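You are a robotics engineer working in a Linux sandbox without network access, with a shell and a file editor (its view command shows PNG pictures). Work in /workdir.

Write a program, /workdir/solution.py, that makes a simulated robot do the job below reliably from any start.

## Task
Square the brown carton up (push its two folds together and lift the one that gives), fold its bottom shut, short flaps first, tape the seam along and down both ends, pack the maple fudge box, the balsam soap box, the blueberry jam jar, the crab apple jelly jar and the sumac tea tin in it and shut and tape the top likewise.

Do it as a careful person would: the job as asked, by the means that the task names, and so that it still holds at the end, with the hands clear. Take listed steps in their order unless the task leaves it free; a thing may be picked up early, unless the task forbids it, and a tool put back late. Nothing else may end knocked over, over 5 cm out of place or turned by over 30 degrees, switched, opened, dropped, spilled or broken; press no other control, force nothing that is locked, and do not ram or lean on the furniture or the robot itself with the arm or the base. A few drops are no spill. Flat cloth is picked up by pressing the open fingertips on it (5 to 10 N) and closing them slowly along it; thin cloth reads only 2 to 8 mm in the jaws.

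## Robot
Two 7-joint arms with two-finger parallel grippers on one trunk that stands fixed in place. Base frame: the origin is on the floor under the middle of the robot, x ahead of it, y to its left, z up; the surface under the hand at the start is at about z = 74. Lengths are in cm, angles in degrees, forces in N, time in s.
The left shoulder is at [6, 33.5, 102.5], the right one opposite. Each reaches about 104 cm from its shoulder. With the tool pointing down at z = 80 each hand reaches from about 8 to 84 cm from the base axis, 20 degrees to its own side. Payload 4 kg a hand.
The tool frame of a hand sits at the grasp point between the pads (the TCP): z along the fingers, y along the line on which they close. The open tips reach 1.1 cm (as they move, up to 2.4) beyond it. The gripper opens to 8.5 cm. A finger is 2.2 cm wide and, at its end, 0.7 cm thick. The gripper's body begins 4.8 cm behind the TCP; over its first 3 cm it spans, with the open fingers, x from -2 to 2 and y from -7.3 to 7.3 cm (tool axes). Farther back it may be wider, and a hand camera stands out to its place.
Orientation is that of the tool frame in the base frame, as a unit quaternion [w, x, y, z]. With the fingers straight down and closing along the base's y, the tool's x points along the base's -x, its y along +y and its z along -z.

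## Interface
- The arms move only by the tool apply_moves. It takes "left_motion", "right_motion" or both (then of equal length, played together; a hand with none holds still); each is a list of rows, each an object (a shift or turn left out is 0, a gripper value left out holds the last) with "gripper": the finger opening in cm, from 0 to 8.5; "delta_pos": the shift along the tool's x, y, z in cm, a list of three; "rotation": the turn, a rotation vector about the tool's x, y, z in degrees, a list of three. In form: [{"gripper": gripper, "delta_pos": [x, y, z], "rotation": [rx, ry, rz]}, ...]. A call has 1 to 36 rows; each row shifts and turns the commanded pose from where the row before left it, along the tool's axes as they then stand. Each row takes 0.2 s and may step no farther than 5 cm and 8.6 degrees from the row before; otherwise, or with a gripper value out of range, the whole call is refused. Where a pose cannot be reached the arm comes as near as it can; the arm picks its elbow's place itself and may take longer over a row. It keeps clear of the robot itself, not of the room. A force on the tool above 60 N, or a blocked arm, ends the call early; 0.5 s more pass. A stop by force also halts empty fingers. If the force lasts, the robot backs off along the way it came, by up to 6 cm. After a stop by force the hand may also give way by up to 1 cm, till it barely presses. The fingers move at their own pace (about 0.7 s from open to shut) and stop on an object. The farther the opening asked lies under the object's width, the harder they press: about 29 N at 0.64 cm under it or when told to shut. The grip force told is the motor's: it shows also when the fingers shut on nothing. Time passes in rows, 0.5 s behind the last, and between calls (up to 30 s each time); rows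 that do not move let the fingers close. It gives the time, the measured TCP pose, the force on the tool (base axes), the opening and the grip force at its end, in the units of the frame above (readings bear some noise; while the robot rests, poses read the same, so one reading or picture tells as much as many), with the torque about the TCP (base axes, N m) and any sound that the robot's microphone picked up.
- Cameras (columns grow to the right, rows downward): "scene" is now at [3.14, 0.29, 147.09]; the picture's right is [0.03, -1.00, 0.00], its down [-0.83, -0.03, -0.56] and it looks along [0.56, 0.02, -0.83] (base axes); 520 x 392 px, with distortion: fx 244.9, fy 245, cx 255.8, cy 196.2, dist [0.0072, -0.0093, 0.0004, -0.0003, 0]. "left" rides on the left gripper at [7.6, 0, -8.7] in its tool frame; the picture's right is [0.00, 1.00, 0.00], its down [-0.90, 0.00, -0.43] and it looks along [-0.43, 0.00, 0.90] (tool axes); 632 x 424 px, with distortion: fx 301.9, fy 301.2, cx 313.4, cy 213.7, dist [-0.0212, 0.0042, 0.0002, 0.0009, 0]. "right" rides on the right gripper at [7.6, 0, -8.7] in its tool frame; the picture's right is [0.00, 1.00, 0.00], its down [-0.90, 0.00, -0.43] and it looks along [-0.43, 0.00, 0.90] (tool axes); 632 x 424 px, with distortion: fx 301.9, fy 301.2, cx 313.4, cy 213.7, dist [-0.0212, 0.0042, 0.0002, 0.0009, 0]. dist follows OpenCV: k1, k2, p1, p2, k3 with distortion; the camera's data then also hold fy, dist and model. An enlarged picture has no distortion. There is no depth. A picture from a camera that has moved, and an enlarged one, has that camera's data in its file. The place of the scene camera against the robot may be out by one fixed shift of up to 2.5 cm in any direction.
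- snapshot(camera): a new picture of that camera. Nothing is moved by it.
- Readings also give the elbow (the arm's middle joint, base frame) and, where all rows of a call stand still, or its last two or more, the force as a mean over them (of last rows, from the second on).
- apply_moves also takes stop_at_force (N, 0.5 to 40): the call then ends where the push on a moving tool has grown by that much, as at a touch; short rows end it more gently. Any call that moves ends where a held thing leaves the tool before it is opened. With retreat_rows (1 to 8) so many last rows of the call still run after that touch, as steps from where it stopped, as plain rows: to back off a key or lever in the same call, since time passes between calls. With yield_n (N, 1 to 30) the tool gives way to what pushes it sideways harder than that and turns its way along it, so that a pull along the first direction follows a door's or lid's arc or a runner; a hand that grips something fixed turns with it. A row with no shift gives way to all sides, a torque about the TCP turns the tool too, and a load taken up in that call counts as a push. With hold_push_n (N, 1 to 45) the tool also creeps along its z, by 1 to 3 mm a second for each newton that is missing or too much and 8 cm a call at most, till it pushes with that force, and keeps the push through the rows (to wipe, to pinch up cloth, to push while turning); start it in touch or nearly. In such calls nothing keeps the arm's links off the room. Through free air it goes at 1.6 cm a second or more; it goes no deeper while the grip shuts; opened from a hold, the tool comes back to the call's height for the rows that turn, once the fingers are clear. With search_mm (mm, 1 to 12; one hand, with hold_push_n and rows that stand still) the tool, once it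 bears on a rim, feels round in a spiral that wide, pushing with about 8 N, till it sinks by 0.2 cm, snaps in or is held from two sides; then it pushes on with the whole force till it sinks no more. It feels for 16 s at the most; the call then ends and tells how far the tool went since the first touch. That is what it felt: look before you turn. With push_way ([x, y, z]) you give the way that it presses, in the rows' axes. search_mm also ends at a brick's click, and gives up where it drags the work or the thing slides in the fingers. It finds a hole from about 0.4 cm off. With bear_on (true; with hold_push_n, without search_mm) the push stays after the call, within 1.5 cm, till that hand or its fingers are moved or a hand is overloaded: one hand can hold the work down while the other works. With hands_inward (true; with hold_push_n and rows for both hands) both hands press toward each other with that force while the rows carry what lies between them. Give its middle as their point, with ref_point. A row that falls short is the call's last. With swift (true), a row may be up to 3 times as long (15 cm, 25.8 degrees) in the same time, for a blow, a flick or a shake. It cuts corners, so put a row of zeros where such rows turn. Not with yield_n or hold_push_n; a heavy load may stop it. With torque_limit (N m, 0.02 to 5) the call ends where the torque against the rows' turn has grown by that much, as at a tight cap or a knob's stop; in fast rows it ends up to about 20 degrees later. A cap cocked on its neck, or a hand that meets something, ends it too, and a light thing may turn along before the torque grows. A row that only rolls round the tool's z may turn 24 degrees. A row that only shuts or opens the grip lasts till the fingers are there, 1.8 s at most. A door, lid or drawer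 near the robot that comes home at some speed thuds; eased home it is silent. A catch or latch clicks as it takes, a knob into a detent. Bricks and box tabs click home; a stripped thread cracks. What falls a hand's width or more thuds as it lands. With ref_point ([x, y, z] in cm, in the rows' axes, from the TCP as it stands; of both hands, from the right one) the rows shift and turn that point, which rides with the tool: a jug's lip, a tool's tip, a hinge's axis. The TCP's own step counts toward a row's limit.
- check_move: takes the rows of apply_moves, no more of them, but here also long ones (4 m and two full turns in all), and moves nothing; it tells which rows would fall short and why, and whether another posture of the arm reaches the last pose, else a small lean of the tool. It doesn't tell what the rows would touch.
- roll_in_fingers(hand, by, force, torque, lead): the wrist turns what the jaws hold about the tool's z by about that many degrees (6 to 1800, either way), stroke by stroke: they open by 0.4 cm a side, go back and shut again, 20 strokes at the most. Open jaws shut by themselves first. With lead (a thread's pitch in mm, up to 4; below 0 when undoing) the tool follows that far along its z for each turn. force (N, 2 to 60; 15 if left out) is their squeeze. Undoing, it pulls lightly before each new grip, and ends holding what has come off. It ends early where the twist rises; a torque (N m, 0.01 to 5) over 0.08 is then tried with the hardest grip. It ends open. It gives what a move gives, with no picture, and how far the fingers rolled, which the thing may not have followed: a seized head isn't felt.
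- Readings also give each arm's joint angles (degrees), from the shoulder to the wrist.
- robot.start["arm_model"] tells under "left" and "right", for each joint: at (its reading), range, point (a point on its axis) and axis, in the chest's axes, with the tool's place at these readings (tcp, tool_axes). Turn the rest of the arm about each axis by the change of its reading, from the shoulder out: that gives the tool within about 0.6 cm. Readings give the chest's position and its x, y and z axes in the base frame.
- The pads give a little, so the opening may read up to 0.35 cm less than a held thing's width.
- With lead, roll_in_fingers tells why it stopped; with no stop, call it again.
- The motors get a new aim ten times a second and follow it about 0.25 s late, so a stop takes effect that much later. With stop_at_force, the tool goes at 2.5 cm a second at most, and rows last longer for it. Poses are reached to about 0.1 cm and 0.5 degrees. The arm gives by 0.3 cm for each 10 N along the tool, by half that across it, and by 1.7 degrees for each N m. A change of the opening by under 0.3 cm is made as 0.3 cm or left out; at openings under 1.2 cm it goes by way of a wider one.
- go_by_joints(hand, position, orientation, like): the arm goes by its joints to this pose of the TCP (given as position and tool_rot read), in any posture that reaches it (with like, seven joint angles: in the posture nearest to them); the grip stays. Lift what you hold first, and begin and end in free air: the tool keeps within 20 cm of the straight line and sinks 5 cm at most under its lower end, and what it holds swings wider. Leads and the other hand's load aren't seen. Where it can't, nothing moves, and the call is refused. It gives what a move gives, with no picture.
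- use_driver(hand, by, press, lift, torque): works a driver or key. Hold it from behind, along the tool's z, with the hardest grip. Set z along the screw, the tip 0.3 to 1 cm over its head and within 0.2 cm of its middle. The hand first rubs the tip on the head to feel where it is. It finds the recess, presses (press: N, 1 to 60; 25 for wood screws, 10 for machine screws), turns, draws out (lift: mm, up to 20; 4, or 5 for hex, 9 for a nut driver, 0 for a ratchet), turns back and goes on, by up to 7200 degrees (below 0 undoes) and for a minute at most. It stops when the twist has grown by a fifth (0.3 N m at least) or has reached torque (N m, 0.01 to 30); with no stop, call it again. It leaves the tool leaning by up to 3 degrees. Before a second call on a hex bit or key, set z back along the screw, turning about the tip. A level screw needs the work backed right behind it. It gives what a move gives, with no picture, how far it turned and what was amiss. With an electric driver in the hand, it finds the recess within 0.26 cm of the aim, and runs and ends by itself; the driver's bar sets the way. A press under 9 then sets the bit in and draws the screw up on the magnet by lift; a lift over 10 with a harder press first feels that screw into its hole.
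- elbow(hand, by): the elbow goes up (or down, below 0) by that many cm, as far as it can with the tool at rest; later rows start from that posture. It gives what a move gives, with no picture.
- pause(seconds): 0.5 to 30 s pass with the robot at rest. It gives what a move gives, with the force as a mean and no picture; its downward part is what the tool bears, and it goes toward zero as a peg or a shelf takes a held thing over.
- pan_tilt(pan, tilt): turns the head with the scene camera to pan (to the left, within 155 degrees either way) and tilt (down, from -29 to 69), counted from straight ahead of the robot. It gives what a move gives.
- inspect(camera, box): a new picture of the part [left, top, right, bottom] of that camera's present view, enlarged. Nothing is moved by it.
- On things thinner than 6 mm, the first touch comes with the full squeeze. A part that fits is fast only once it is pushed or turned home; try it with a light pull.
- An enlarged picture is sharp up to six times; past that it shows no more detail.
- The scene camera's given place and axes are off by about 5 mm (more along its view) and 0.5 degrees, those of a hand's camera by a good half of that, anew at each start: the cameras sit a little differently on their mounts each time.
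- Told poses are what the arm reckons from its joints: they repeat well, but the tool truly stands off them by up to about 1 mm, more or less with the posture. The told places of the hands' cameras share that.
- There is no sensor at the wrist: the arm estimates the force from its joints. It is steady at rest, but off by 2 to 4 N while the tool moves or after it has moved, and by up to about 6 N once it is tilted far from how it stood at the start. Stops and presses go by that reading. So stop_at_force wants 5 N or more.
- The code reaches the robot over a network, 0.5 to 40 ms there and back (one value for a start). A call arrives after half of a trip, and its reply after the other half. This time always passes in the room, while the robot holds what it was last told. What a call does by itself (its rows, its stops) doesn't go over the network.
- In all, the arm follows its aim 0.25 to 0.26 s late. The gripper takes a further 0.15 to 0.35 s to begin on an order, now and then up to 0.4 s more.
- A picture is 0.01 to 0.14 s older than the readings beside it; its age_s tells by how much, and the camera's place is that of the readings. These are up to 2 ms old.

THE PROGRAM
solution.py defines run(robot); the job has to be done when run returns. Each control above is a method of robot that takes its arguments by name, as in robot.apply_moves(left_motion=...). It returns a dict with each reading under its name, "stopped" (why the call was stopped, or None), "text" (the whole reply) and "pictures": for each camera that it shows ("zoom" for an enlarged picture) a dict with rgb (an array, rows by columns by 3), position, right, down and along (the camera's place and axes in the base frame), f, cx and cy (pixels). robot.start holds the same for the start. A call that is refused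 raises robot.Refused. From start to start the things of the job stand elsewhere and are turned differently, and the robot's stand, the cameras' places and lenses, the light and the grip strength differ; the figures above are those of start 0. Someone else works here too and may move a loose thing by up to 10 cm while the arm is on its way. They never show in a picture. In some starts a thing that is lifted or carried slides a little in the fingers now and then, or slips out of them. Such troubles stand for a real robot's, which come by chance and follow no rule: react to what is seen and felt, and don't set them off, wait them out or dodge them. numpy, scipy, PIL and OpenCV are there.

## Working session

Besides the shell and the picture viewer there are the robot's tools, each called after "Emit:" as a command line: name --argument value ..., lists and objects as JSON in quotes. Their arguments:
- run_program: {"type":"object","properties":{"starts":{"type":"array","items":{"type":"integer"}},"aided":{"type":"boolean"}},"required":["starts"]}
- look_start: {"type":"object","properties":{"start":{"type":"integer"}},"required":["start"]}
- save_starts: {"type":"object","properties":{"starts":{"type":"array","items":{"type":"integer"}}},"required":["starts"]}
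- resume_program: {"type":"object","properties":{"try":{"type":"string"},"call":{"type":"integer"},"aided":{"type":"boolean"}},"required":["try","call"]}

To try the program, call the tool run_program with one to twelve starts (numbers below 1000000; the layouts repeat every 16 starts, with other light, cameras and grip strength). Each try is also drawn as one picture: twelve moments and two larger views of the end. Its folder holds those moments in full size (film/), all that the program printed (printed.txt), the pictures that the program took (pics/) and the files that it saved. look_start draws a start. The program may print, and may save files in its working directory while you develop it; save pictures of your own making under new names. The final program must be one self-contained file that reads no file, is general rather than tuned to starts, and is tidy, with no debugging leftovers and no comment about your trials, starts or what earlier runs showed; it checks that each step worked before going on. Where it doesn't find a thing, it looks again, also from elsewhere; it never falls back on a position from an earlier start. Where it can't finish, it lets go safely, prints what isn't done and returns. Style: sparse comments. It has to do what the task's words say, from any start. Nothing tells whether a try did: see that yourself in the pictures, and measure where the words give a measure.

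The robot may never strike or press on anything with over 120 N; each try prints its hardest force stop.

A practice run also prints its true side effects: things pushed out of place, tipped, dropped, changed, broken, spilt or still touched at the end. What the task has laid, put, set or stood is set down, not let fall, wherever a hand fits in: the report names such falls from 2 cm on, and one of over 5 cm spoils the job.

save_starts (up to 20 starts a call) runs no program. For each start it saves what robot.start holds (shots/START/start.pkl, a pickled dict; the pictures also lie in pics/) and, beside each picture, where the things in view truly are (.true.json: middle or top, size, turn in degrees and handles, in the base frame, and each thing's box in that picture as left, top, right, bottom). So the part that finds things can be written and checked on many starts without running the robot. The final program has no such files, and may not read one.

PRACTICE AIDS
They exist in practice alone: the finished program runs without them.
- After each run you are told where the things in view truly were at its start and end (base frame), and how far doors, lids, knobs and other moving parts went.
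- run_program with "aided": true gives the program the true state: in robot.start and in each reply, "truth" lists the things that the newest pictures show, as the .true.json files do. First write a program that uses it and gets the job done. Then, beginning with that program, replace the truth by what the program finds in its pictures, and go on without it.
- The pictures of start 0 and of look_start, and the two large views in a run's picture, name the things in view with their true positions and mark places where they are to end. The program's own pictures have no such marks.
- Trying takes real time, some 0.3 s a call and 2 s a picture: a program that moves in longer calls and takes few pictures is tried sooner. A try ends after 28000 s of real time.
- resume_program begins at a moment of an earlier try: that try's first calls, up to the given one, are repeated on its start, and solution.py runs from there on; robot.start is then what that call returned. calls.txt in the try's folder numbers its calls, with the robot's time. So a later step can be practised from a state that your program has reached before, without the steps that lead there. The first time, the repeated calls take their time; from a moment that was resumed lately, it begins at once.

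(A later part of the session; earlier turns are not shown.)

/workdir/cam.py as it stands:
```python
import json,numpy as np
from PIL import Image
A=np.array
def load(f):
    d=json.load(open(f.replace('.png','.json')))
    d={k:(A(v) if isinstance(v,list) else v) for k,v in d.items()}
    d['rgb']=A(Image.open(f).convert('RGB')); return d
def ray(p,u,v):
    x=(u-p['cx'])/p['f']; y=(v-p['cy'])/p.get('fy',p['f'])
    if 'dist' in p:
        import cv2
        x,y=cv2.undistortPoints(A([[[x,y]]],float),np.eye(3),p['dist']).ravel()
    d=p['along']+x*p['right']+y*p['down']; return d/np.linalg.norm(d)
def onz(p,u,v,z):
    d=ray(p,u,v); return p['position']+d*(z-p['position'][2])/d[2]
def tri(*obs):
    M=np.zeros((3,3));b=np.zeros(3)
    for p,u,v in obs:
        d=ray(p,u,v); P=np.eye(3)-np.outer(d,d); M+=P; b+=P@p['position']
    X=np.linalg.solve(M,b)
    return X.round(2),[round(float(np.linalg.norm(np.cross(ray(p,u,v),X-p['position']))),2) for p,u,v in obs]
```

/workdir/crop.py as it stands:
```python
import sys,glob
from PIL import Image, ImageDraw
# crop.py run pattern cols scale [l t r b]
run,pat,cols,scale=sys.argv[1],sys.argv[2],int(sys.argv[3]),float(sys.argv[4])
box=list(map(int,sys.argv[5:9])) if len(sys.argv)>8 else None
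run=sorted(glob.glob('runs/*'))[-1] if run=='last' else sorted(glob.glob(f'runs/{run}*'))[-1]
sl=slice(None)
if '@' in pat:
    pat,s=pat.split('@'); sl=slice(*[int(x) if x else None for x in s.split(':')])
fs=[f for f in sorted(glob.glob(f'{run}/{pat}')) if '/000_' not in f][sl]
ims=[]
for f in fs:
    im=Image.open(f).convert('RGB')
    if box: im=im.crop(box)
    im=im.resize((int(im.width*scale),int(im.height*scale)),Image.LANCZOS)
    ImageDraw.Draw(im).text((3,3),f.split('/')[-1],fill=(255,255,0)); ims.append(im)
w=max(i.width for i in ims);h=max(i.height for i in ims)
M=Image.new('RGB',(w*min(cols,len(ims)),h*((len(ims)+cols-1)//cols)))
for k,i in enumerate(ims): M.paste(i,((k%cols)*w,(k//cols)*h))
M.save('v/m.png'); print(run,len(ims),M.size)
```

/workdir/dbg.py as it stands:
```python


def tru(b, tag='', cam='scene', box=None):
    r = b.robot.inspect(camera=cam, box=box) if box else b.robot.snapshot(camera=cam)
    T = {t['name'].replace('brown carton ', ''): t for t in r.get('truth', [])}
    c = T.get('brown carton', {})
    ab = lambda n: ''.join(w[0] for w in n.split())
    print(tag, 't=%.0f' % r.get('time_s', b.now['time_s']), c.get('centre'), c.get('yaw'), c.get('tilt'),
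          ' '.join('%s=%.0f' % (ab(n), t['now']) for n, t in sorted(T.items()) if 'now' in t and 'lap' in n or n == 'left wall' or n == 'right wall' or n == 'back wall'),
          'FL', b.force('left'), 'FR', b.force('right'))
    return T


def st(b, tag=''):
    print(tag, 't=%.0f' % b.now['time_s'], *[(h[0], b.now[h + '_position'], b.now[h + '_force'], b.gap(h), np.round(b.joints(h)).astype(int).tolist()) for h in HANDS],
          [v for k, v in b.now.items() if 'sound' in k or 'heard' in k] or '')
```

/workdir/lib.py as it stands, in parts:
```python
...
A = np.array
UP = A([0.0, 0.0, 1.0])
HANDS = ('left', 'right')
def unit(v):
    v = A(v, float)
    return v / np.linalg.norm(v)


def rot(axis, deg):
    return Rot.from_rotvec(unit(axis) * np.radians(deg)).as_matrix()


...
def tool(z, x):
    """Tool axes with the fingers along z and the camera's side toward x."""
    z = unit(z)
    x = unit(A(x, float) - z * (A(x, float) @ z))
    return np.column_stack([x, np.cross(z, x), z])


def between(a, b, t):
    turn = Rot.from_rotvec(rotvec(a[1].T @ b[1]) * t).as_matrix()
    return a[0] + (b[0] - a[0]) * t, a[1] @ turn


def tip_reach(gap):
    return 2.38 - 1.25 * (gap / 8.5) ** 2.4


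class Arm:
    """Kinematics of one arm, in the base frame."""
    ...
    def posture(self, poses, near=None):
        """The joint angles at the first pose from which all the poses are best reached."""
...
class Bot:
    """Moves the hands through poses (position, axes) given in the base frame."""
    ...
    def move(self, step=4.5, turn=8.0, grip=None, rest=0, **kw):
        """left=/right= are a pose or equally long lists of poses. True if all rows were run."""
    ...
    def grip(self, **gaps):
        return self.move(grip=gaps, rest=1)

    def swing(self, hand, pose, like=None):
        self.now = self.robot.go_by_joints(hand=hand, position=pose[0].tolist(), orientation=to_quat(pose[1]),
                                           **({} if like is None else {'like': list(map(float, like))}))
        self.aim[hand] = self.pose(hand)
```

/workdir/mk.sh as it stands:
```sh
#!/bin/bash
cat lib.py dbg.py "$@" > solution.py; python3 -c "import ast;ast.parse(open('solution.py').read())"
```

```bash
cd /workdir
cat > e.py <<'EOF'


def run(robot):
    b = Bot(robot)
    arms = {h: Arm(robot.start, h) for h in HANDS}
    T = {t['name']: t for t in robot.start['truth']}
    c = A(T['brown carton']['centre']); c[2] = 74
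    Y = A([0, 1., 0]); X = A([1., 0, 0])
    g = 5.0
    tr = tip_reach(g)
    def edge(p, out, beta):
        R = tool(-UP * np.cos(np.radians(beta)) - out * np.sin(np.radians(beta)), out)
        return p - R[:, 2] * tr + R[:, 0] * 1.1, R
    pl = c + Y * 12.0 + UP * 0.42
    pr = c - Y * 29.0 + UP * 0.97
    for h, (p, R) in (('right', edge(pr - Y, -Y, 20)), ('left', edge(pl + Y * 0.5, Y, 9))):
        cost, q = arms[h].posture([(p + UP * 15, R), (p, R)])
        b.swing(h, (p + UP * 15, R), q)
    b.move(left=edge(pl + Y * .5 + UP * 2, Y, 9), right=edge(pr - Y + UP * 2, -Y, 20), grip={'left': g, 'right': g})
    b.move(left=edge(pl + Y * .5, Y, 9), right=edge(pr - Y, -Y, 20), step=1)
    st(b)
    b.move(left=edge(pl - Y * .3, Y, 9), right=edge(pr + Y * .3, -Y, 20), step=0.4)
    tru(b, 'touch')
    b.move(left=edge(pl - Y * .3, Y, 9), right=edge(pr + Y * .3 + UP * 1.5, -Y, 20), step=0.4)
    tru(b, 'lift')
    for k in range(1, 8):
        ok = b.move(left=edge(pl - Y * (.3 + .3 * k), Y, 9), right=edge(pr + Y * (.3 + .3 * k) + UP * 1.5, -Y, 20), step=0.4)
        T = tru(b, k)
        if T['left wall']['now'] > 5 or not ok: break
    def arc(a):
        a = np.radians(a)
        return c + Y * -12 + 17 * (-Y * np.cos(a) + UP * np.sin(a)) + UP * 0.38 + Y * 0.2
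    for a0, a1, be in ((8, 20, 9), (20, 50, 9), (50, 90, 35)):
        b.move(right=[edge(arc(a), -Y, 20) for a in np.linspace(a0, a1, 6)[1:]], left=[edge(pl + UP * (2.2 * np.sin(np.radians(x)) - 0.3), Y, x) for x in np.linspace(9, be, 6)[1:]], step=1)
        tru(b, a1)
EOF
./mk.sh e.py
```

```text
(no output)
```

Emit:
run_program --starts '[7]' --aided true

```text
start 7: the program ran to its end; ended at 41 s after 18 calls; force stops 0; side effects: gift carton right is still touched; gift carton back is still touched; gift carton left is still touched; gift fudge is still touched; picture: runs/008_start7/film.png
truly, at the start (base frame, cm): brown carton middle [42.0, -9.5, 74.2], turned -90.0 degrees; maple fudge box middle [49.1, 7.8, 75.7], turned -24.0 degrees; brown carton inside top [37.5, -9.5, 82.8], turned -90.0 degrees; balsam soap box middle [48.7, 28.8, 75.4], turned -76.0 degrees; blueberry jam jar middle [61.5, 16.0, 77.0], turned -51.0 degrees; crab apple jelly jar middle [28.8, 28.1, 77.0], turned 13.0 degrees; sumac tea tin middle [28.4, 7.9, 77.1], turned -94.0 degrees; brown carton back top flap middle [51.4, -26.5, 75.2], turned to 0.0 degrees (shut 90.0, open 0.0); brown carton front top flap middle [51.4, -9.5, 74.2], turned to 0.0 degrees (shut 90.0, open 0.0); brown carton left top flap middle [51.0, -6.0, 74.9], turned to 0.0 degrees (shut 90.0, open 0.0); brown carton back wall middle [42.0, -26.5, 75.2], turned to 178.0 degrees (shut 90.0, open 0.0); brown carton left wall middle [42.0, -6.0, 74.9], turned to 2.0 degrees (shut 90.0, open 0.0); brown carton back bottom flap middle [32.6, -26.5, 75.2], turned to 0.0 degrees (shut 90.0, open 0.0); brown carton front bottom flap middle [32.6, -9.5, 74.2], turned to 0.0 degrees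 (shut 90.0, open 0.0); brown carton left bottom flap middle [33.0, -6.0, 74.9], turned to 0.0 degrees (shut 90.0, open 0.0); carton leaflet middle [82.9, -18.0, 87.3], turned -90.0 degrees
truly, at the end (base frame, cm): brown carton middle [41.9, -9.7, 74.8], turned -90.0 degrees; maple fudge box middle [49.1, 7.8, 75.7], turned -24.0 degrees; balsam soap box middle [48.7, 28.8, 75.4], turned -76.0 degrees; blueberry jam jar middle [61.5, 16.0, 77.0], turned -51.0 degrees; crab apple jelly jar middle [28.8, 28.1, 77.0], turned 13.0 degrees; sumac tea tin middle [28.4, 7.9, 77.1], turned -94.0 degrees; brown carton left wall middle [42.0, 2.7, 84.2], turned to 94.9 degrees (shut 90.0, open 0.0); brown carton right wall middle [41.9, -21.6, 82.9], turned to 94.9 degrees (shut 90.0, open 0.0); brown carton left bottom flap middle [33.0, 2.7, 84.2], turned to 0.0 degrees (shut 90.0, open 0.0); brown carton left top flap middle [51.0, 2.7, 84.2], turned to 0.0 degrees (shut 90.0, open 0.0); brown carton right bottom flap middle [32.9, -21.6, 82.8], turned to -0.0 degrees (shut 90.0, open 0.0); brown carton right top flap middle [50.9, -21.6, 82.8], turned to -0.0 degrees (shut 90.0, open 0.0); brown carton back wall middle [41.9, -9.2, 92.2], turned to 85.1 degrees (shut 90.0, open 0.0); brown carton back bottom flap middle [32.6, -9.1, 92.2], turned to 0.0 degrees (shut 90.0, open 0.0); brown carton back top flap middle [51.3, -9.2, 92.2], turned to 0.0 degrees (shut 90.0, open 0.0); brown carton front bottom flap middle [32.6, -9.7, 74.8], turned to 0.0 degrees (shut 90.0, open 0.0)
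truly, parts that move: brown carton back top flap turns from 90 (shut) to 0 (open) degrees: 0 at the start, 0 to 0 on the way, 0 at the end; brown carton front top flap turns from 90 (shut) to 0 (open) degrees: 0 at the start, 0 to 0.1 on the way, 0.1 at the end; brown carton left top flap turns from 90 (shut) to 0 (open) degrees: 0 at the start, 0 to 0 on the way, 0 at the end; brown carton back wall turns from 90 (shut) to 0 (open) degrees: 178 at the start, 85.1 to 178 on the way, 85.1 at the end; brown carton left wall turns from 90 (shut) to 0 (open) degrees: 2 at the start, 2 to 94.9 on the way, 94.9 at the end; brown carton back bottom flap turns from 90 (shut) to 0 (open) degrees: 0 at the start, 0 to 0 on the way, 0 at the end; brown carton front bottom flap turns from 90 (shut) to 0 (open) degrees: 0 at the start, 0 to 0 on the way, 0 at the end; brown carton left bottom flap turns from 90 (shut) to 0 (open) degrees: 0 at the start, 0 to 0 on the way, 0 at the end
 t=29 ('l', [41.88, 4.42, 76.27], [1.1, 0.1, 0.0], 5.04, [16, 44, -25, 109, 22, 26, -143]) ('r', [41.97, -41.13, 76.55], [1.3, 1.1, 0.9], 5.04, [-36, 42, -12, 114, -18, 35, -48]) 
touch t=30 [42.0, -9.5, 74.2] -90.0 0 bbf=0 btf=0 bw=178 fbf=0 ftf=0 lbf=0 ltf=0 lw=2 FL [-0.3  5.8  1. ] FR [ 1.3 -6.5 -1.5]
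lift t=32 [42.0, -9.4, 74.6] -90.0 2 bbf=0 btf=0 bw=178 fbf=0 ftf=0 lbf=0 ltf=0 lw=2 FL [0.1 6.4 1.1] FR [ 0.8 -4.8 -2.9]
1 t=32 [42.0, -9.4, 74.6] -90.0 2 bbf=0 btf=0 bw=178 fbf=0 ftf=0 lbf=0 ltf=0 lw=2 FL [ 0.2 11.1  2.9] FR [ 1.  -9.4 -2.3]
2 t=33 [42.0, -9.4, 74.2] -90.0 0 bbf=0 btf=0 bw=173 fbf=0 ftf=0 lbf=0 ltf=0 lw=7 FL [-0.2 15.6  4.2] FR [  0.1 -13.6  -1.4]
20 t=35 [42.0, -9.1, 75.1] -90.0 5 bbf=0 bw=171 fbf=0 ftf=-0 lbf=0 ltf=0 lw=9 rbf=-0 FL [0.8 7.4 2.1] FR [ 0.3 -8.1  0.7]
50 t=37 [42.0, -9.4, 74.2] -90.0 0 bbf=0 btf=0 bw=129 fbf=0 ftf=0 lbf=0 ltf=0 lw=51 rbf=-0 FL [-0.3  3.5 -0.1] FR [ 0.7 -2.7 -0.4]
90 t=41 [41.9, -9.7, 74.8] -90.0 3 bbf=0 btf=0 bw=85 fbf=0 ftf=0 lbf=0 ltf=0 lw=95 rbf=-0 FL [-0.6  1.4  3.2] FR [ 1.7 -1.8  1.7]
```

```bash
cd /workdir
tail -3 runs/008_start7/calls.txt; cat > e.py <<'EOF'


def run(robot):
    import os
    print(list(robot.start.keys()), os.getcwd(), os.listdir('.'))
    b = Bot(robot)
    c = A([42, -9.5, 74.])
    Y = A([0, 1., 0]); X = A([1., 0, 0])
    g = 5.0
    tr = tip_reach(g)
    def edge(p, out, beta):
        R = tool(-UP * np.cos(np.radians(beta)) - out * np.sin(np.radians(beta)), out)
        return p - R[:, 2] * tr + R[:, 0] * 1.1, R
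    def arc(a, r=15):
        a = np.radians(a)
        return c + Y * -12 + r * (-Y * np.cos(a) + UP * np.sin(a)) + UP * 0.38 + 0.35 * (-Y * np.sin(a) - UP * np.cos(a))
    def L(x): return edge(c + Y * 12.4 + UP * (2.2 * np.sin(np.radians(x)) + 0.3), Y, x)
    b.move(right=edge(arc(90), -Y, 20), step=1)
    c = c - Y * 12
    b.move(right=edge(arc(90), -Y, 20), left=L(35), step=2)
    tru(b, 'slid')
    b.move(left=L(70))
    tru(b, 'tilt')
    for top in (110, 125, 140):
        b.move(right=[edge(arc(a), -Y, 20) for a in np.linspace(90, top, 6)[1:]], step=1, rest=3)
        tru(b, top)
        b.move(right=[edge(arc(a), -Y, 20) for a in np.linspace(top, 30, 12)[1:]], step=2)
        tru(b, 'released')
        b.move(right=[edge(arc(a), -Y, 20) for a in np.linspace(30, 90, 8)[1:]], step=2)
EOF
./mk.sh e.py
```

```text
16 37.4 s snapshot
17 41.1 s apply_moves
18 41.1 s snapshot
```

Emit:
resume_program --try "runs/008_start7" --call 18 --aided true

```text
start 7: the program ran to its end; ended at 78 s after 20 calls; force stops 0; side effects: gift carton is still touched; picture: runs/009_start7/film.png
truly, at the start (base frame, cm): brown carton middle [42.0, -9.5, 74.2], turned -90.0 degrees; maple fudge box middle [49.1, 7.8, 75.7], turned -24.0 degrees; brown carton inside top [37.5, -9.5, 82.8], turned -90.0 degrees; balsam soap box middle [48.7, 28.8, 75.4], turned -76.0 degrees; blueberry jam jar middle [61.5, 16.0, 77.0], turned -51.0 degrees; crab apple jelly jar middle [28.8, 28.1, 77.0], turned 13.0 degrees; sumac tea tin middle [28.4, 7.9, 77.1], turned -94.0 degrees; brown carton back top flap middle [51.4, -26.5, 75.2], turned to 0.0 degrees (shut 90.0, open 0.0); brown carton front top flap middle [51.4, -9.5, 74.2], turned to 0.0 degrees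 (shut 90.0, open 0.0); brown carton left top flap middle [51.0, -6.0, 74.9], turned to 0.0 degrees (shut 90.0, open 0.0); brown carton back wall middle [42.0, -26.5, 75.2], turned to 178.0 degrees (shut 90.0, open 0.0); brown carton left wall middle [42.0, -6.0, 74.9], turned to 2.0 degrees (shut 90.0, open 0.0); brown carton back bottom flap middle [32.6, -26.5, 75.2], turned to 0.0 degrees (shut 90.0, open 0.0); brown carton front bottom flap middle [32.6, -9.5, 74.2], turned to 0.0 degrees (shut 90.0, open 0.0); brown carton left bottom flap middle [33.0, -6.0, 74.9], turned to 0.0 degrees (shut 90.0, open 0.0); carton leaflet middle [82.9, -18.0, 87.3], turned -90.0 degrees
truly, at the end (base frame, cm): brown carton middle [42.1, -18.4, 76.0], turned -90.0 degrees; maple fudge box middle [49.1, 7.8, 75.7], turned -24.0 degrees; brown carton inside top [37.7, -19.7, 84.6], turned -90.0 degrees; balsam soap box middle [48.7, 28.8, 75.4], turned -76.0 degrees; blueberry jam jar middle [61.5, 16.0, 77.0], turned -51.0 degrees; crab apple jelly jar middle [28.8, 28.1, 77.0], turned 13.0 degrees; sumac tea tin middle [28.4, 7.9, 77.1], turned -94.0 degrees; brown carton back wall middle [42.1, -34.5, 81.9], turned to 152.4 degrees (shut 90.0, open 0.0); brown carton left wall middle [42.1, -14.6, 80.9], turned to 27.6 degrees (shut 90.0, open 0.0); brown carton left bottom flap middle [33.1, -14.5, 80.9], turned to 0.0 degrees (shut 90.0, open 0.0); brown carton back bottom flap middle [32.7, -34.5, 81.9], turned to 0.0 degrees (shut 90.0, open 0.0); brown carton left top flap middle [51.1, -14.6, 80.9], turned to 0.0 degrees (shut 90.0, open 0.0); brown carton back top flap middle [51.5, -34.5, 81.9], turned to 0.0 degrees (shut 90.0, open 0.0); brown carton front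 bottom flap middle [32.7, -18.4, 76.0], turned to 0.0 degrees (shut 90.0, open 0.0); brown carton front top flap middle [51.5, -18.4, 76.0], turned to 0.1 degrees (shut 90.0, open 0.0); brown carton right bottom flap middle [33.1, -38.4, 76.9], turned to -0.0 degrees (shut 90.0, open 0.0)
truly, parts that move: brown carton back top flap turns from 90 (shut) to 0 (open) degrees: 0 at the start, 0 to 0 on the way, 0 at the end; brown carton front top flap turns from 90 (shut) to 0 (open) degrees: 0 at the start, 0 to 0.1 on the way, 0.1 at the end; brown carton left top flap turns from 90 (shut) to 0 (open) degrees: 0 at the start, 0 to 0 on the way, 0 at the end; brown carton back wall turns from 90 (shut) to 0 (open) degrees: 178 at the start, 59.6 to 178 on the way, 152.4 at the end; brown carton left wall turns from 90 (shut) to 0 (open) degrees: 2 at the start, 2 to 120.4 on the way, 27.6 at the end; brown carton back bottom flap turns from 90 (shut) to 0 (open) degrees: 0 at the start, 0 to 0 on the way, 0 at the end; brown carton front bottom flap turns from 90 (shut) to 0 (open) degrees: 0 at the start, 0 to 0 on the way, 0 at the end; brown carton left bottom flap turns from 90 (shut) to 0 (open) degrees: 0 at the start, 0 to 0 on the way, 0 at the end
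['stopped', 'text', 'time_s', 'left_position', 'left_tool_rot', 'left_force', 'left_torque', 'left_finger_gap', 'left_grip_force', 'left_joint angles', 'left_elbow', 'right_position', 'right_tool_rot', 'right_force', 'right_torque', 'right_finger_gap', 'right_grip_force', 'right_joint angles', 'right_elbow', 'chest position', 'chest axes', 'head pan, tilt', 'taken', 'truth', 'pictures', 'arm_model'] /workdir/runs/009_start7 ['.link', 'solution.py', 'printed.txt', 'pics']
slid t=45 [42.3, -19.4, 74.9] -89.0 3 bbf=0 btf=0 bw=97 fbf=0 ftf=0 lbf=0 ltf=0 lw=83 rbf=-0 FL [ 0.2 26.9  2.6] FR [ 3.8 -6.8 31.6]
!! stopped in row 4 (left hand): the held thing left the tool; the commanded pose is now the measured one []
tilt t=46 [42.3, -19.7, 75.5] -89.0 6 bbf=0 btf=0 bw=93 fbf=0 ftf=0 lbf=0 ltf=0 lw=87 rbf=-0 FL [1.2 3.7 3.7] FR [ 0.6 -1.5  6.6]
110 t=49 [42.3, -19.7, 75.5] -89.0 6 bbf=0 btf=0 bw=74 fbf=0 ftf=0 lbf=0 ltf=0 lw=106 rbf=-0 FL [2.1 4.2 0.1] FR [-1.3  1.4 24.3]
!! stopped in row 7 (right hand): the held thing left the tool; the commanded pose is now the measured one []
released t=51 [42.3, -19.8, 75.5] -89.0 6 bbf=0 btf=0 bw=114 fbf=0 ftf=0 lbf=0 ltf=0 lw=66 rbf=-0 FL [1.3 3.4 1.4] FR [1.7 0.9 0. ]
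!! stopped in row 10 (right hand): the held thing left the tool; the commanded pose is now the measured one []
125 t=58 [42.2, -18.4, 76.0] -90.0 9 bbf=0 btf=0 bw=60 fbf=0 ftf=0 lbf=0 ltf=0 lw=120 rbf=-0 rtf=-0 FL [ 1.   3.1 -0.3] FR [ 1.9 -2.3  1.4]
released t=62 [42.1, -18.4, 76.0] -90.0 9 bbf=0 bw=136 fbf=0 ftf=0 lbf=0 ltf=0 lw=44 rbf=-0 FL [1.3 2.5 0.8] FR [ 1.3  0.  -2.1]
140 t=70 [42.1, -18.4, 76.0] -90.0 9 bbf=0 btf=0 bw=153 fbf=0 ftf=0 lbf=0 ltf=0 lw=27 rbf=-0 FL [1.3 2.2 0.5] FR [1.6 0.  1.3]
released t=75 [42.1, -18.4, 76.0] -90.0 9 bbf=0 bw=152 fbf=0 ftf=0 lbf=0 ltf=0 lw=28 rbf=-0 FL [0.8 1.8 0.5] FR [0.6 3.3 1.7]
```

```bash
cd /workdir
cat > e.py <<'EOF'


def run(robot):
    b = Bot(robot)
    arms = {h: Arm(robot.start, h) for h in HANDS}
    c = A([42, -9.5, 74.])
    Y = A([0, 1., 0]); X = A([1., 0, 0])
    p, R = b.aim['right']
    b.move(right=(p - UP * 0.5, R), step=0.3, rest=2)
    tru(b, 'press')
    p, R = b.aim['left']
    b.move(left=[(p + Y * 2, R), (p + Y * 4 + UP * 15, R)], step=1.5, grip={'left': 0})
    T = tru(b, 'left away')
    print(T['back bottom flap'], T['left bottom flap'])
    hinge = A(T['back bottom flap']['pivot']) + Y * 3
    def pose(a, r=5.5, off=0.4):
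        a = np.radians(a)
        along = -X * np.cos(a) - UP * np.sin(a); n = UP * np.cos(a) - X * np.sin(a)
        lean = np.radians(np.clip(np.degrees(a) - 50, 0, 75))
        z = -UP * np.cos(lean) + X * np.sin(lean)
        R = tool(z, Y)
        rel = abs(R[:, 1] @ n) * 0.7
        return hinge + along * r + n * (off + rel) - z * 2.38, R
    path = [pose(-30)] + [pose(a) for a in range(0, 130, 20)]
    cost, q = arms['left'].posture([(path[0][0] + UP * 5, path[0][1])] + path)
    print(cost, q)
    b.swing('left', (path[0][0] + UP * 5, path[0][1]), q)
    for top in (30, 60, 90, 110, 130):
        b.move(left=[pose(a) for a in range(0, top + 1, 10)], step=2, rest=3)
        tru(b, top)
        b.move(left=[pose(a) for a in range(top, -21, -10)], step=2)
        tru(b, 'released')
    robot.pause(seconds=20)
    tru(b, 'later')
EOF
./mk.sh e.py
```

```text
(no output)
```

Emit:
resume_program --try "runs/008_start7" --call 18 --aided true

```text
start 7: the program ran to its end; ended at 114 s after 27 calls; force stops 0; side effects: gift carton back is still touched; picture: runs/010_start7/film.png
truly, at the start (base frame, cm): brown carton middle [42.0, -9.5, 74.2], turned -90.0 degrees; maple fudge box middle [49.1, 7.8, 75.7], turned -24.0 degrees; brown carton inside top [37.5, -9.5, 82.8], turned -90.0 degrees; balsam soap box middle [48.7, 28.8, 75.4], turned -76.0 degrees; blueberry jam jar middle [61.5, 16.0, 77.0], turned -51.0 degrees; crab apple jelly jar middle [28.8, 28.1, 77.0], turned 13.0 degrees; sumac tea tin middle [28.4, 7.9, 77.1], turned -94.0 degrees; brown carton back top flap middle [51.4, -26.5, 75.2], turned to 0.0 degrees (shut 90.0, open 0.0); brown carton front top flap middle [51.4, -9.5, 74.2], turned to 0.0 degrees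 (shut 90.0, open 0.0); brown carton left top flap middle [51.0, -6.0, 74.9], turned to 0.0 degrees (shut 90.0, open 0.0); brown carton back wall middle [42.0, -26.5, 75.2], turned to 178.0 degrees (shut 90.0, open 0.0); brown carton left wall middle [42.0, -6.0, 74.9], turned to 2.0 degrees (shut 90.0, open 0.0); brown carton back bottom flap middle [32.6, -26.5, 75.2], turned to 0.0 degrees (shut 90.0, open 0.0); brown carton front bottom flap middle [32.6, -9.5, 74.2], turned to 0.0 degrees (shut 90.0, open 0.0); brown carton left bottom flap middle [33.0, -6.0, 74.9], turned to 0.0 degrees (shut 90.0, open 0.0); carton leaflet middle [82.9, -18.0, 87.3], turned -90.0 degrees
truly, at the end (base frame, cm): brown carton middle [51.9, -7.3, 74.2], turned -100.0 degrees; maple fudge box middle [49.2, 9.0, 75.7], turned -20.0 degrees; balsam soap box middle [48.7, 28.8, 75.4], turned -76.0 degrees; blueberry jam jar middle [61.5, 16.0, 77.0], turned -51.0 degrees; crab apple jelly jar middle [28.8, 28.1, 77.0], turned 13.0 degrees; sumac tea tin middle [28.4, 7.9, 77.1], turned -94.0 degrees; brown carton right bottom flap middle [40.6, -19.5, 82.6], turned to -4.6 degrees (shut 90.0, open 0.0); brown carton right wall middle [49.5, -20.8, 82.7], turned to 79.6 degrees (shut 90.0, open 0.0); brown carton back bottom flap middle [43.0, -8.8, 88.7], turned to 36.3 degrees (shut 90.0, open 0.0); brown carton back wall middle [51.4, -10.3, 91.3], turned to 100.4 degrees (shut 90.0, open 0.0); brown carton right top flap middle [58.4, -22.3, 82.7], turned to 0.0 degrees (shut 90.0, open 0.0); brown carton left bottom flap middle [45.0, 4.8, 82.8], turned to 0.0 degrees (shut 90.0, open 0.0); brown carton back top flap middle [60.6, -11.9, 91.3], turned to 0.1 degrees (shut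 90.0, open 0.0); brown carton front bottom flap middle [42.7, -5.6, 74.2], turned to 0.0 degrees (shut 90.0, open 0.0); brown carton left wall middle [53.8, 3.2, 82.8], turned to 79.6 degrees (shut 90.0, open 0.0); red tape gun middle [43.8, -52.8, 76.9], turned 5.0 degrees
truly, parts that move: brown carton back top flap turns from 90 (shut) to 0 (open) degrees: 0 at the start, 0 to 0.1 on the way, 0.1 at the end; brown carton front top flap turns from 90 (shut) to 0 (open) degrees: 0 at the start, 0 to 0 on the way, 0 at the end; brown carton left top flap turns from 90 (shut) to 0 (open) degrees: 0 at the start, 0 to 0 on the way, 0 at the end; brown carton back wall turns from 90 (shut) to 0 (open) degrees: 178 at the start, 85.1 to 178 on the way, 100.4 at the end; brown carton left wall turns from 90 (shut) to 0 (open) degrees: 2 at the start, 2 to 94.9 on the way, 79.6 at the end; brown carton back bottom flap turns from 90 (shut) to 0 (open) degrees: 0 at the start, 0 to 60 on the way, 36.3 at the end; brown carton front bottom flap turns from 90 (shut) to 0 (open) degrees: 0 at the start, 0 to 0 on the way, 0 at the end; brown carton left bottom flap turns from 90 (shut) to 0 (open) degrees: 0 at the start, 0 to 0 on the way, 0 at the end
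press t=42 [41.9, -9.7, 74.8] -90.0 3 bbf=0 btf=0 bw=85 fbf=0 lbf=0 ltf=0 lw=95 rbf=-0 rtf=-0 rw=95 FL [0.1 0.8 3.2] FR [ 0.3 -1.3 10.8]
left away t=46 [41.9, -9.7, 74.2] -90.0 0 bbf=0 btf=0 bw=88 fbf=0 lbf=0 ltf=0 lw=92 rbf=-0 rtf=-0 rw=92 FL [ 0.7  0.9 -0.5] FR [-0.2 -1.5 11.4]
{'name': 'brown carton back bottom flap', 'centre': [32.6, -9.1, 91.5], 'handles': [[29.1, -13.0, 91.5]], 'moves': 'turns', 'axis': [0.0, -1.0, 0.0], 'pivot': [36.9, -9.1, 91.5], 'now': 0.1, 'shut_open': [90.0, 0.0]} {'name': 'brown carton left bottom flap', 'centre': [33.0, 2.8, 82.9], 'handles': [[29.5, 2.9, 85.6]], 'moves': 'turns', 'axis': [0.0, 0.03, 1.0], 'pivot': [37.3, 2.8, 82.9], 'now': 0.0, 'shut_open': [90.0, 0.0]}
2.4411805719380486 [  20.28908535   37.64487483  -65.54626401   79.55920401 -146.01121574
  -83.96234539    5.5193044 ]
30 t=58 [42.0, -9.7, 74.2] -90.0 0 bbf=21 btf=0 bw=88 fbf=0 lbf=0 ltf=0 lw=92 rbf=-0 rtf=-0 rw=92 FL [-0.2  1.7  7.8] FR [ 0.1 -2.9 10.7]
released t=59 [42.0, -9.7, 74.2] -90.0 0 bbf=8 btf=0 bw=88 fbf=0 lbf=0 ltf=0 lw=92 rbf=-0 rtf=-0 rw=92 FL [ 0.1  0.4 -1. ] FR [ 0.1 -1.8 11.1]
60 t=62 [42.0, -9.7, 74.2] -90.0 0 bbf=51 btf=0 bw=88 fbf=0 lbf=0 ltf=0 lw=92 rbf=-0 rtf=-0 rw=92 FL [-3.5  0.5  6.1] FR [ 0.6 -2.  11. ]
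released t=65 [42.0, -9.7, 74.2] -90.0 0 bbf=24 btf=0 bw=88 fbf=0 lbf=0 ltf=0 lw=92 rbf=-0 rtf=-0 rw=92 FL [0.1 0.  0.4] FR [ 0.5 -1.2 11.3]
!! stopped in row 17 (right hand): the held thing left the tool; the commanded pose is now the measured one []
90 t=69 [44.0, -9.1, 74.2] -94.0 0 bbf=60 btf=0 bw=91 fbf=0 lbf=0 ltf=0 lw=89 rbf=-0 rtf=-0 rw=89 FL [-3.1  0.   4.6] FR [ 3.  -0.5  0.6]
released t=73 [44.6, -7.4, 74.2] -95.0 0 bbf=34 btf=0 bw=96 fbf=0 lbf=0 ltf=0 lw=84 rbf=-1 rtf=0 rw=84 FL [ 0.7  0.1 -1. ] FR [ 2.3  0.3 -1.1]
110 t=78 [48.6, -7.1, 74.2] -98.0 0 bbf=46 btf=0 bw=99 fbf=0 lbf=0 ltf=0 lw=81 rbf=-6 rtf=0 rw=81 FL [-1.4 -0.7  4.1] FR [ 2.   1.  -1.4]
released t=82 [48.6, -7.1, 74.2] -98.0 0 bbf=35 btf=0 bw=99 fbf=0 lbf=0 ltf=0 lw=81 rbf=-3 rtf=0 rw=81 FL [-0.1 -0.4 -0.2] FR [ 1.6  1.2 -0.4]
130 t=88 [52.0, -7.3, 74.2] -100.0 0 bbf=37 btf=0 bw=100 fbf=0 lbf=0 ltf=0 lw=80 rbf=-5 rtf=0 rw=80 FL [-1.3 -0.7  2.1] FR [ 1.6  1.3 -1. ]
released t=93 [51.9, -7.3, 74.2] -100.0 0 bbf=37 btf=0 bw=100 fbf=0 lbf=0 lw=80 rbf=-5 rtf=0 rw=80 FL [-0.2  0.1 -1. ] FR [ 1.4  1.2 -0.9]
later t=93 [51.9, -7.3, 74.2] -100.0 0 bbf=36 btf=0 bw=100 fbf=0 lbf=0 lw=80 rbf=-5 rtf=0 rw=80 FL [-0.2  0.1 -1. ] FR [ 1.4  1.2 -0.9]
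```

```bash
cd /workdir
cat > e.py <<'EOF'


def run(robot):
    b = Bot(robot)
    arms = {h: Arm(robot.start, h) for h in HANDS}
    Y = A([0, 1., 0]); X = A([1., 0, 0])
    G0 = rot(UP, 5); g0 = A([43.8 - 8.7, -52.8 - 2.43, 76.8])
    GRASP = A([4.3, 0, 0.4]); ROLLER = A([22.94, -3.38, 0])
    Rg = tool(-UP, X)   # tool axes in the gun frame
    def hand(g, G): return g + G @ GRASP, G @ Rg
    def at(p, n, way, phi):
        # roller touching p on a face with normal n, moving along way
        G = np.column_stack([-n, -way, np.cross(n, way)]) @ rot(UP, -phi)
        return hand(p + n * 1.2 - G @ ROLLER, G)
    p, R = hand(g0, G0)
    P = A([50, -27, 75.35])
    path = [(p + UP * 15, R), (p, R), (p + UP * 15, R)]
    path += [between(path[-1], at(P + UP * 8, UP, -X, -20), t) for t in (.25, .5, .75, 1)] + [at(P, UP, -X, -20), at(P - X * 12, UP, -X, -20), at(P - X * 12, UP, -X, 50)]
    cost, q = arms['right'].posture(path)
    print(cost, q)
    b.move(left=(A([42, -3, 85.]), b.aim['left'][1]), right=(A([45, -40, 104.]), b.aim['right'][1]), grip={'left': 0, 'right': 4.5})
    b.move(left=(A([42, -3, 76.]), b.aim['left'][1]), stop_at_force=8, step=1)
    b.move(left=(b.aim['left'][0] - UP * 0.5, b.aim['left'][1]))
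    b.swing('right', path[0], q)
    b.move(right=path[1], step=3, rest=2)
    st(b, 'at')
    robot.snapshot(camera='right')
    b.grip(right=0)
    st(b, 'gripped'); print(b.now['right_grip_force'])
    b.move(right=path[2], step=2, rest=3)
    st(b, 'lifted'); print(b.now['right_torque'])
    T = tru(b, cam='right'); print(T.get('red tape gun'))
    b.move(right=path[3:7], rest=3)
    st(b, 'turned'); print(b.now['right_torque'])
    T = tru(b, cam='right'); print(T.get('red tape gun'))
    robot.pan_tilt(pan=-25, tilt=55)
    b.move(right=at(P + UP * 1.5, UP, -X, -20))
    b.move(right=at(P - UP * 2, UP, -X, -20), step=0.3, stop_at_force=5)
    st(b, 'touch'); print(b.now['right_torque'], b.pose('right')[0] - at(P, UP, -X, -20)[0])
    T = tru(b, cam='right'); print(T.get('red tape gun'))
    robot.inspect(camera='scene', box=[180, 110, 340, 230])
EOF
./mk.sh e.py
```

```text
(no output)
```

Emit:
run_program --starts '[7]' --aided true

```text
start 7: the program ran to its end; ended at 34 s after 16 calls; force stops 0; side effects: gift carton left is still touched; gift tape gun is still touched; picture: runs/011_start7/film.png
truly, at the start (base frame, cm): brown carton middle [42.0, -9.5, 74.2], turned -90.0 degrees; maple fudge box middle [49.1, 7.8, 75.7], turned -24.0 degrees; brown carton inside top [37.5, -9.5, 82.8], turned -90.0 degrees; balsam soap box middle [48.7, 28.8, 75.4], turned -76.0 degrees; blueberry jam jar middle [61.5, 16.0, 77.0], turned -51.0 degrees; crab apple jelly jar middle [28.8, 28.1, 77.0], turned 13.0 degrees; sumac tea tin middle [28.4, 7.9, 77.1], turned -94.0 degrees; brown carton back top flap middle [51.4, -26.5, 75.2], turned to 0.0 degrees (shut 90.0, open 0.0); brown carton front top flap middle [51.4, -9.5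, 74.2], turned to 0.0 degrees (shut 90.0, open 0.0); brown carton left top flap middle [51.0, -6.0, 74.9], turned to 0.0 degrees (shut 90.0, open 0.0); brown carton back wall middle [42.0, -26.5, 75.2], turned to 178.0 degrees (shut 90.0, open 0.0); brown carton left wall middle [42.0, -6.0, 74.9], turned to 2.0 degrees (shut 90.0, open 0.0); brown carton back bottom flap middle [32.6, -26.5, 75.2], turned to 0.0 degrees (shut 90.0, open 0.0); brown carton front bottom flap middle [32.6, -9.5, 74.2], turned to 0.0 degrees (shut 90.0, open 0.0); brown carton left bottom flap middle [33.0, -6.0, 74.9], turned to 0.0 degrees (shut 90.0, open 0.0); carton leaflet middle [82.9, -18.0, 87.3], turned -90.0 degrees
truly, at the end (base frame, cm): brown carton middle [42.0, -9.6, 74.2], turned -90.0 degrees; maple fudge box middle [49.1, 7.8, 75.7], turned -24.0 degrees; brown carton inside top [37.6, -9.6, 82.8], turned -90.0 degrees; balsam soap box middle [48.7, 28.8, 75.4], turned -76.0 degrees; blueberry jam jar middle [61.5, 16.0, 77.0], turned -51.0 degrees; crab apple jelly jar middle [28.8, 28.1, 77.0], turned 13.0 degrees; sumac tea tin middle [28.4, 7.9, 77.1], turned -94.0 degrees; brown carton left wall middle [42.0, -6.1, 74.9], turned to 2.0 degrees (shut 90.0, open 0.0); red tape gun middle [50.1, -24.4, 89.8], turned 64.0 degrees; brown carton left top flap middle [51.0, -6.1, 74.9], turned to 0.0 degrees (shut 90.0, open 0.0); brown carton left bottom flap middle [33.1, -6.0, 74.9], turned to 0.0 degrees (shut 90.0, open 0.0); brown carton front top flap middle [51.4, -9.6, 74.2], turned to 0.0 degrees (shut 90.0, open 0.0); brown carton front bottom flap middle [32.7, -9.5, 74.2], turned to 0.0 degrees (shut 90.0, open 0.0); brown carton back wall middle [42.0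, -26.6, 75.2], turned to 178.0 degrees (shut 90.0, open 0.0); brown carton back top flap middle [51.4, -26.6, 75.1], turned to 0.4 degrees (shut 90.0, open 0.0); brown carton back bottom flap middle [32.6, -26.5, 75.2], turned to 0.0 degrees (shut 90.0, open 0.0)
truly, parts that move: brown carton back top flap turns from 90 (shut) to 0 (open) degrees: 0 at the start, 0 to 0.4 on the way, 0.4 at the end; brown carton front top flap turns from 90 (shut) to 0 (open) degrees: 0 at the start, 0 to 0 on the way, 0 at the end; brown carton left top flap turns from 90 (shut) to 0 (open) degrees: 0 at the start, 0 to 0 on the way, 0 at the end; brown carton back wall turns from 90 (shut) to 0 (open) degrees: 178 at the start, 178 to 178 on the way, 178 at the end; brown carton left wall turns from 90 (shut) to 0 (open) degrees: 2 at the start, 2 to 2 on the way, 2 at the end; brown carton back bottom flap turns from 90 (shut) to 0 (open) degrees: 0 at the start, 0 to 0 on the way, 0 at the end; brown carton front bottom flap turns from 90 (shut) to 0 (open) degrees: 0 at the start, 0 to 0 on the way, 0 at the end; brown carton left bottom flap turns from 90 (shut) to 0 (open) degrees: 0 at the start, 0 to 0 on the way, 0 at the end
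0.28676778779054174 [-63.33921648  26.44643816 -41.91083461 105.14045631  20.92962358
  56.37318148  17.61196794]
!! stopped in row 9 (left hand): the force on the tool changed by as much as was asked; the commanded pose now lies on the row's line, as far along as the tool got []
at t=20 ('l', [42.11, -2.85, 77.28], [-0.9, 1.9, 9.8], 0.0, [30, 49, -24, 93, 26, 44, 115]) ('r', [39.33, -54.81, 77.15], [-0.8, -0.6, -0.1], 4.54, [-53, 41, -28, 115, 34, 32, 6]) 
gripped t=21 ('l', [42.12, -2.86, 77.28], [-0.8, 2.0, 9.6], 0.0, [30, 49, -24, 93, 26, 44, 115]) ('r', [39.3, -54.81, 77.18], [-1.2, -0.7, 0.0], 2.2, [-53, 41, -28, 115, 34, 32, 6]) 
24.1
lifted t=24 ('l', [42.12, -2.86, 77.28], [-0.7, 1.8, 8.9], 0.0, [30, 49, -24, 93, 26, 44, 115]) ('r', [39.29, -54.82, 92.03], [1.0, 0.9, -4.3], 2.2, [-63, 26, -40, 105, 20, 56, 19]) 
[-0.19, 0.42, 0.05]
 t=24 [42.0, -9.5, 74.2] -90.0 0 bbf=0 btf=0 bw=178 fbf=0 ftf=0 lbf=0 ltf=0 lw=2 FL [-0.7  1.8  8.9] FR [ 1.   0.9 -4.3]
{'name': 'red tape gun', 'centre': [44.1, -52.5, 89.2], 'size': [30.7, 12.5, 5.8], 'yaw': 6.0, 'tilt': 35, 'foot_top_z': [78.0, 100.5], 'handles': [[36.7, -55.0, 94.6]]}
turned t=28 ('l', [42.13, -2.87, 77.28], [-0.6, 1.5, 9.7], 0.0, [30, 49, -24, 93, 26, 44, 115]) ('r', [46.81, -27.51, 103.09], [4.6, 1.2, -4.1], 2.2, [-56, 57, -39, 99, -46, 84, -23]) 
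[-0.09, 0.22, 0.6]
 t=28 [42.0, -9.6, 74.2] -90.0 0 bbf=0 btf=0 bw=178 fbf=0 ftf=0 lbf=0 ltf=0 lw=2 FL [-0.6  1.5  9.7] FR [ 4.6  1.2 -4.1]
{'name': 'red tape gun', 'centre': [50.1, -24.6, 99.0], 'size': [30.7, 12.5, 5.8], 'yaw': 64.0, 'tilt': 123, 'foot_top_z': [83.5, 114.5], 'handles': [[45.9, -30.0, 105.5]]}
!! stopped in row 12 (right hand): the force on the tool changed by as much as was asked; the commanded pose now lies on the row's line, as far along as the tool got []
touch t=34 ('l', [42.13, -2.87, 77.31], [0.3, 0.2, 1.2], 0.0, [30, 49, -24, 92, 26, 44, 115]) ('r', [46.74, -27.38, 93.84], [3.5, 1.5, -0.1], 2.2, [-54, 69, -36, 97, -42, 79, -15]) 
[-0.12, -0.24, 0.4] [-0.06090559  0.02       -1.38189854]
 t=34 [42.0, -9.6, 74.2] -90.0 0 bbf=0 btf=0 bw=178 fbf=0 ftf=0 lbf=0 ltf=0 lw=2 FL [0.3 0.2 1.2] FR [ 3.5  1.5 -0.1]
{'name': 'red tape gun', 'centre': [50.1, -24.4, 89.8], 'size': [30.7, 12.5, 5.8], 'yaw': 64.0, 'tilt': 123, 'foot_top_z': [74.4, 105.2], 'handles': [[45.8, -29.9, 96.3]]}
```

```bash
cd /workdir
cat > e.py <<'EOF'


def run(robot):
    b = Bot(robot)
    arms = {h: Arm(robot.start, h) for h in HANDS}
    Y = A([0, 1., 0]); X = A([1., 0, 0])
    G0 = rot(UP, 5); g0 = A([43.8 - 8.7, -52.8 - 2.43, 76.8])
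    GRASP = A([4.6, 0, 0.0]); ROLLER = A([22.94, -3.38, 0])
    Rg = tool(-UP, X)   # tool axes in the gun frame
    def hand(g, G): return g + G @ GRASP, G @ Rg
    def at(p, n, way, phi):
        G = np.column_stack([-n, -way, np.cross(n, way)]) @ rot(UP, -phi)
        return hand(p + n * 1.2 - G @ ROLLER, G)
    p, R = hand(g0, G0)
    P = A([52, -27, 75.35])
    path = [(p + UP * 15, R), (p, R)]
    ax = G0 @ unit([1, 0.8, 0])
    foot = g0 + G0 @ (ROLLER + A([0, 0, -2.5]) + 1.2 * unit([0.8, -1, 0]))
    for a in range(10, 91, 10):
        Q = rot(ax, a)
        path.append((foot + Q @ (p - foot) - UP * 0.35, Q @ R))
    path.append((path[-1][0] + UP * 8, path[-1][1]))
    path += [between(path[-1], at(P + UP * 8, UP, -X, -20), t) for t in (.25, .5, .75, 1)] + [at(P, UP, -X, -20), at(P - X * 12, UP, -X, -20), at(P - X * 12, UP, -X, 50)]
    cost, q = arms['right'].posture(path)
    print(cost, q)
    b.move(left=(A([42, -3, 85.]), b.aim['left'][1]), right=(A([45, -40, 104.]), b.aim['right'][1]), grip={'left': 0, 'right': 4.0})
    b.move(left=(A([42, -3, 77.6]), b.aim['left'][1]), step=2)
    b.move(left=b.aim['left'], rest=8, hold_push_n=10, bear_on=True)
    b.swing('right', path[0], q)
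    b.move(right=path[1], step=3, rest=2)
    b.grip(right=0)
    st(b, 'gripped'); print(b.now['right_grip_force'])
    T = tru(b, cam='right'); print(T.get('red tape gun'))
    b.move(right=path[2:11], step=2, rest=3)
    st(b, 'stood'); print(b.now['right_torque'])
    T = tru(b, cam='right'); print(T.get('red tape gun'))
    b.move(right=path[11:16], rest=3)
    st(b, 'turned'); print(b.now['right_torque'])
    T = tru(b, cam='right'); print(T.get('red tape gun'))
    robot.pan_tilt(pan=-25, tilt=55)
    b.move(right=at(P + UP * 1.5, UP, -X, -20))
    b.move(right=at(P - UP * 2, UP, -X, -20), step=0.3, stop_at_force=5)
    st(b, 'touch'); print(b.now['right_torque'], b.pose('right')[0] - at(P, UP, -X, -20)[0])
    T = tru(b, cam='right'); print(T.get('red tape gun'))
    robot.inspect(camera='scene', box=[180, 110, 340, 230])
EOF
./mk.sh e.py
```

```text
(no output)
```

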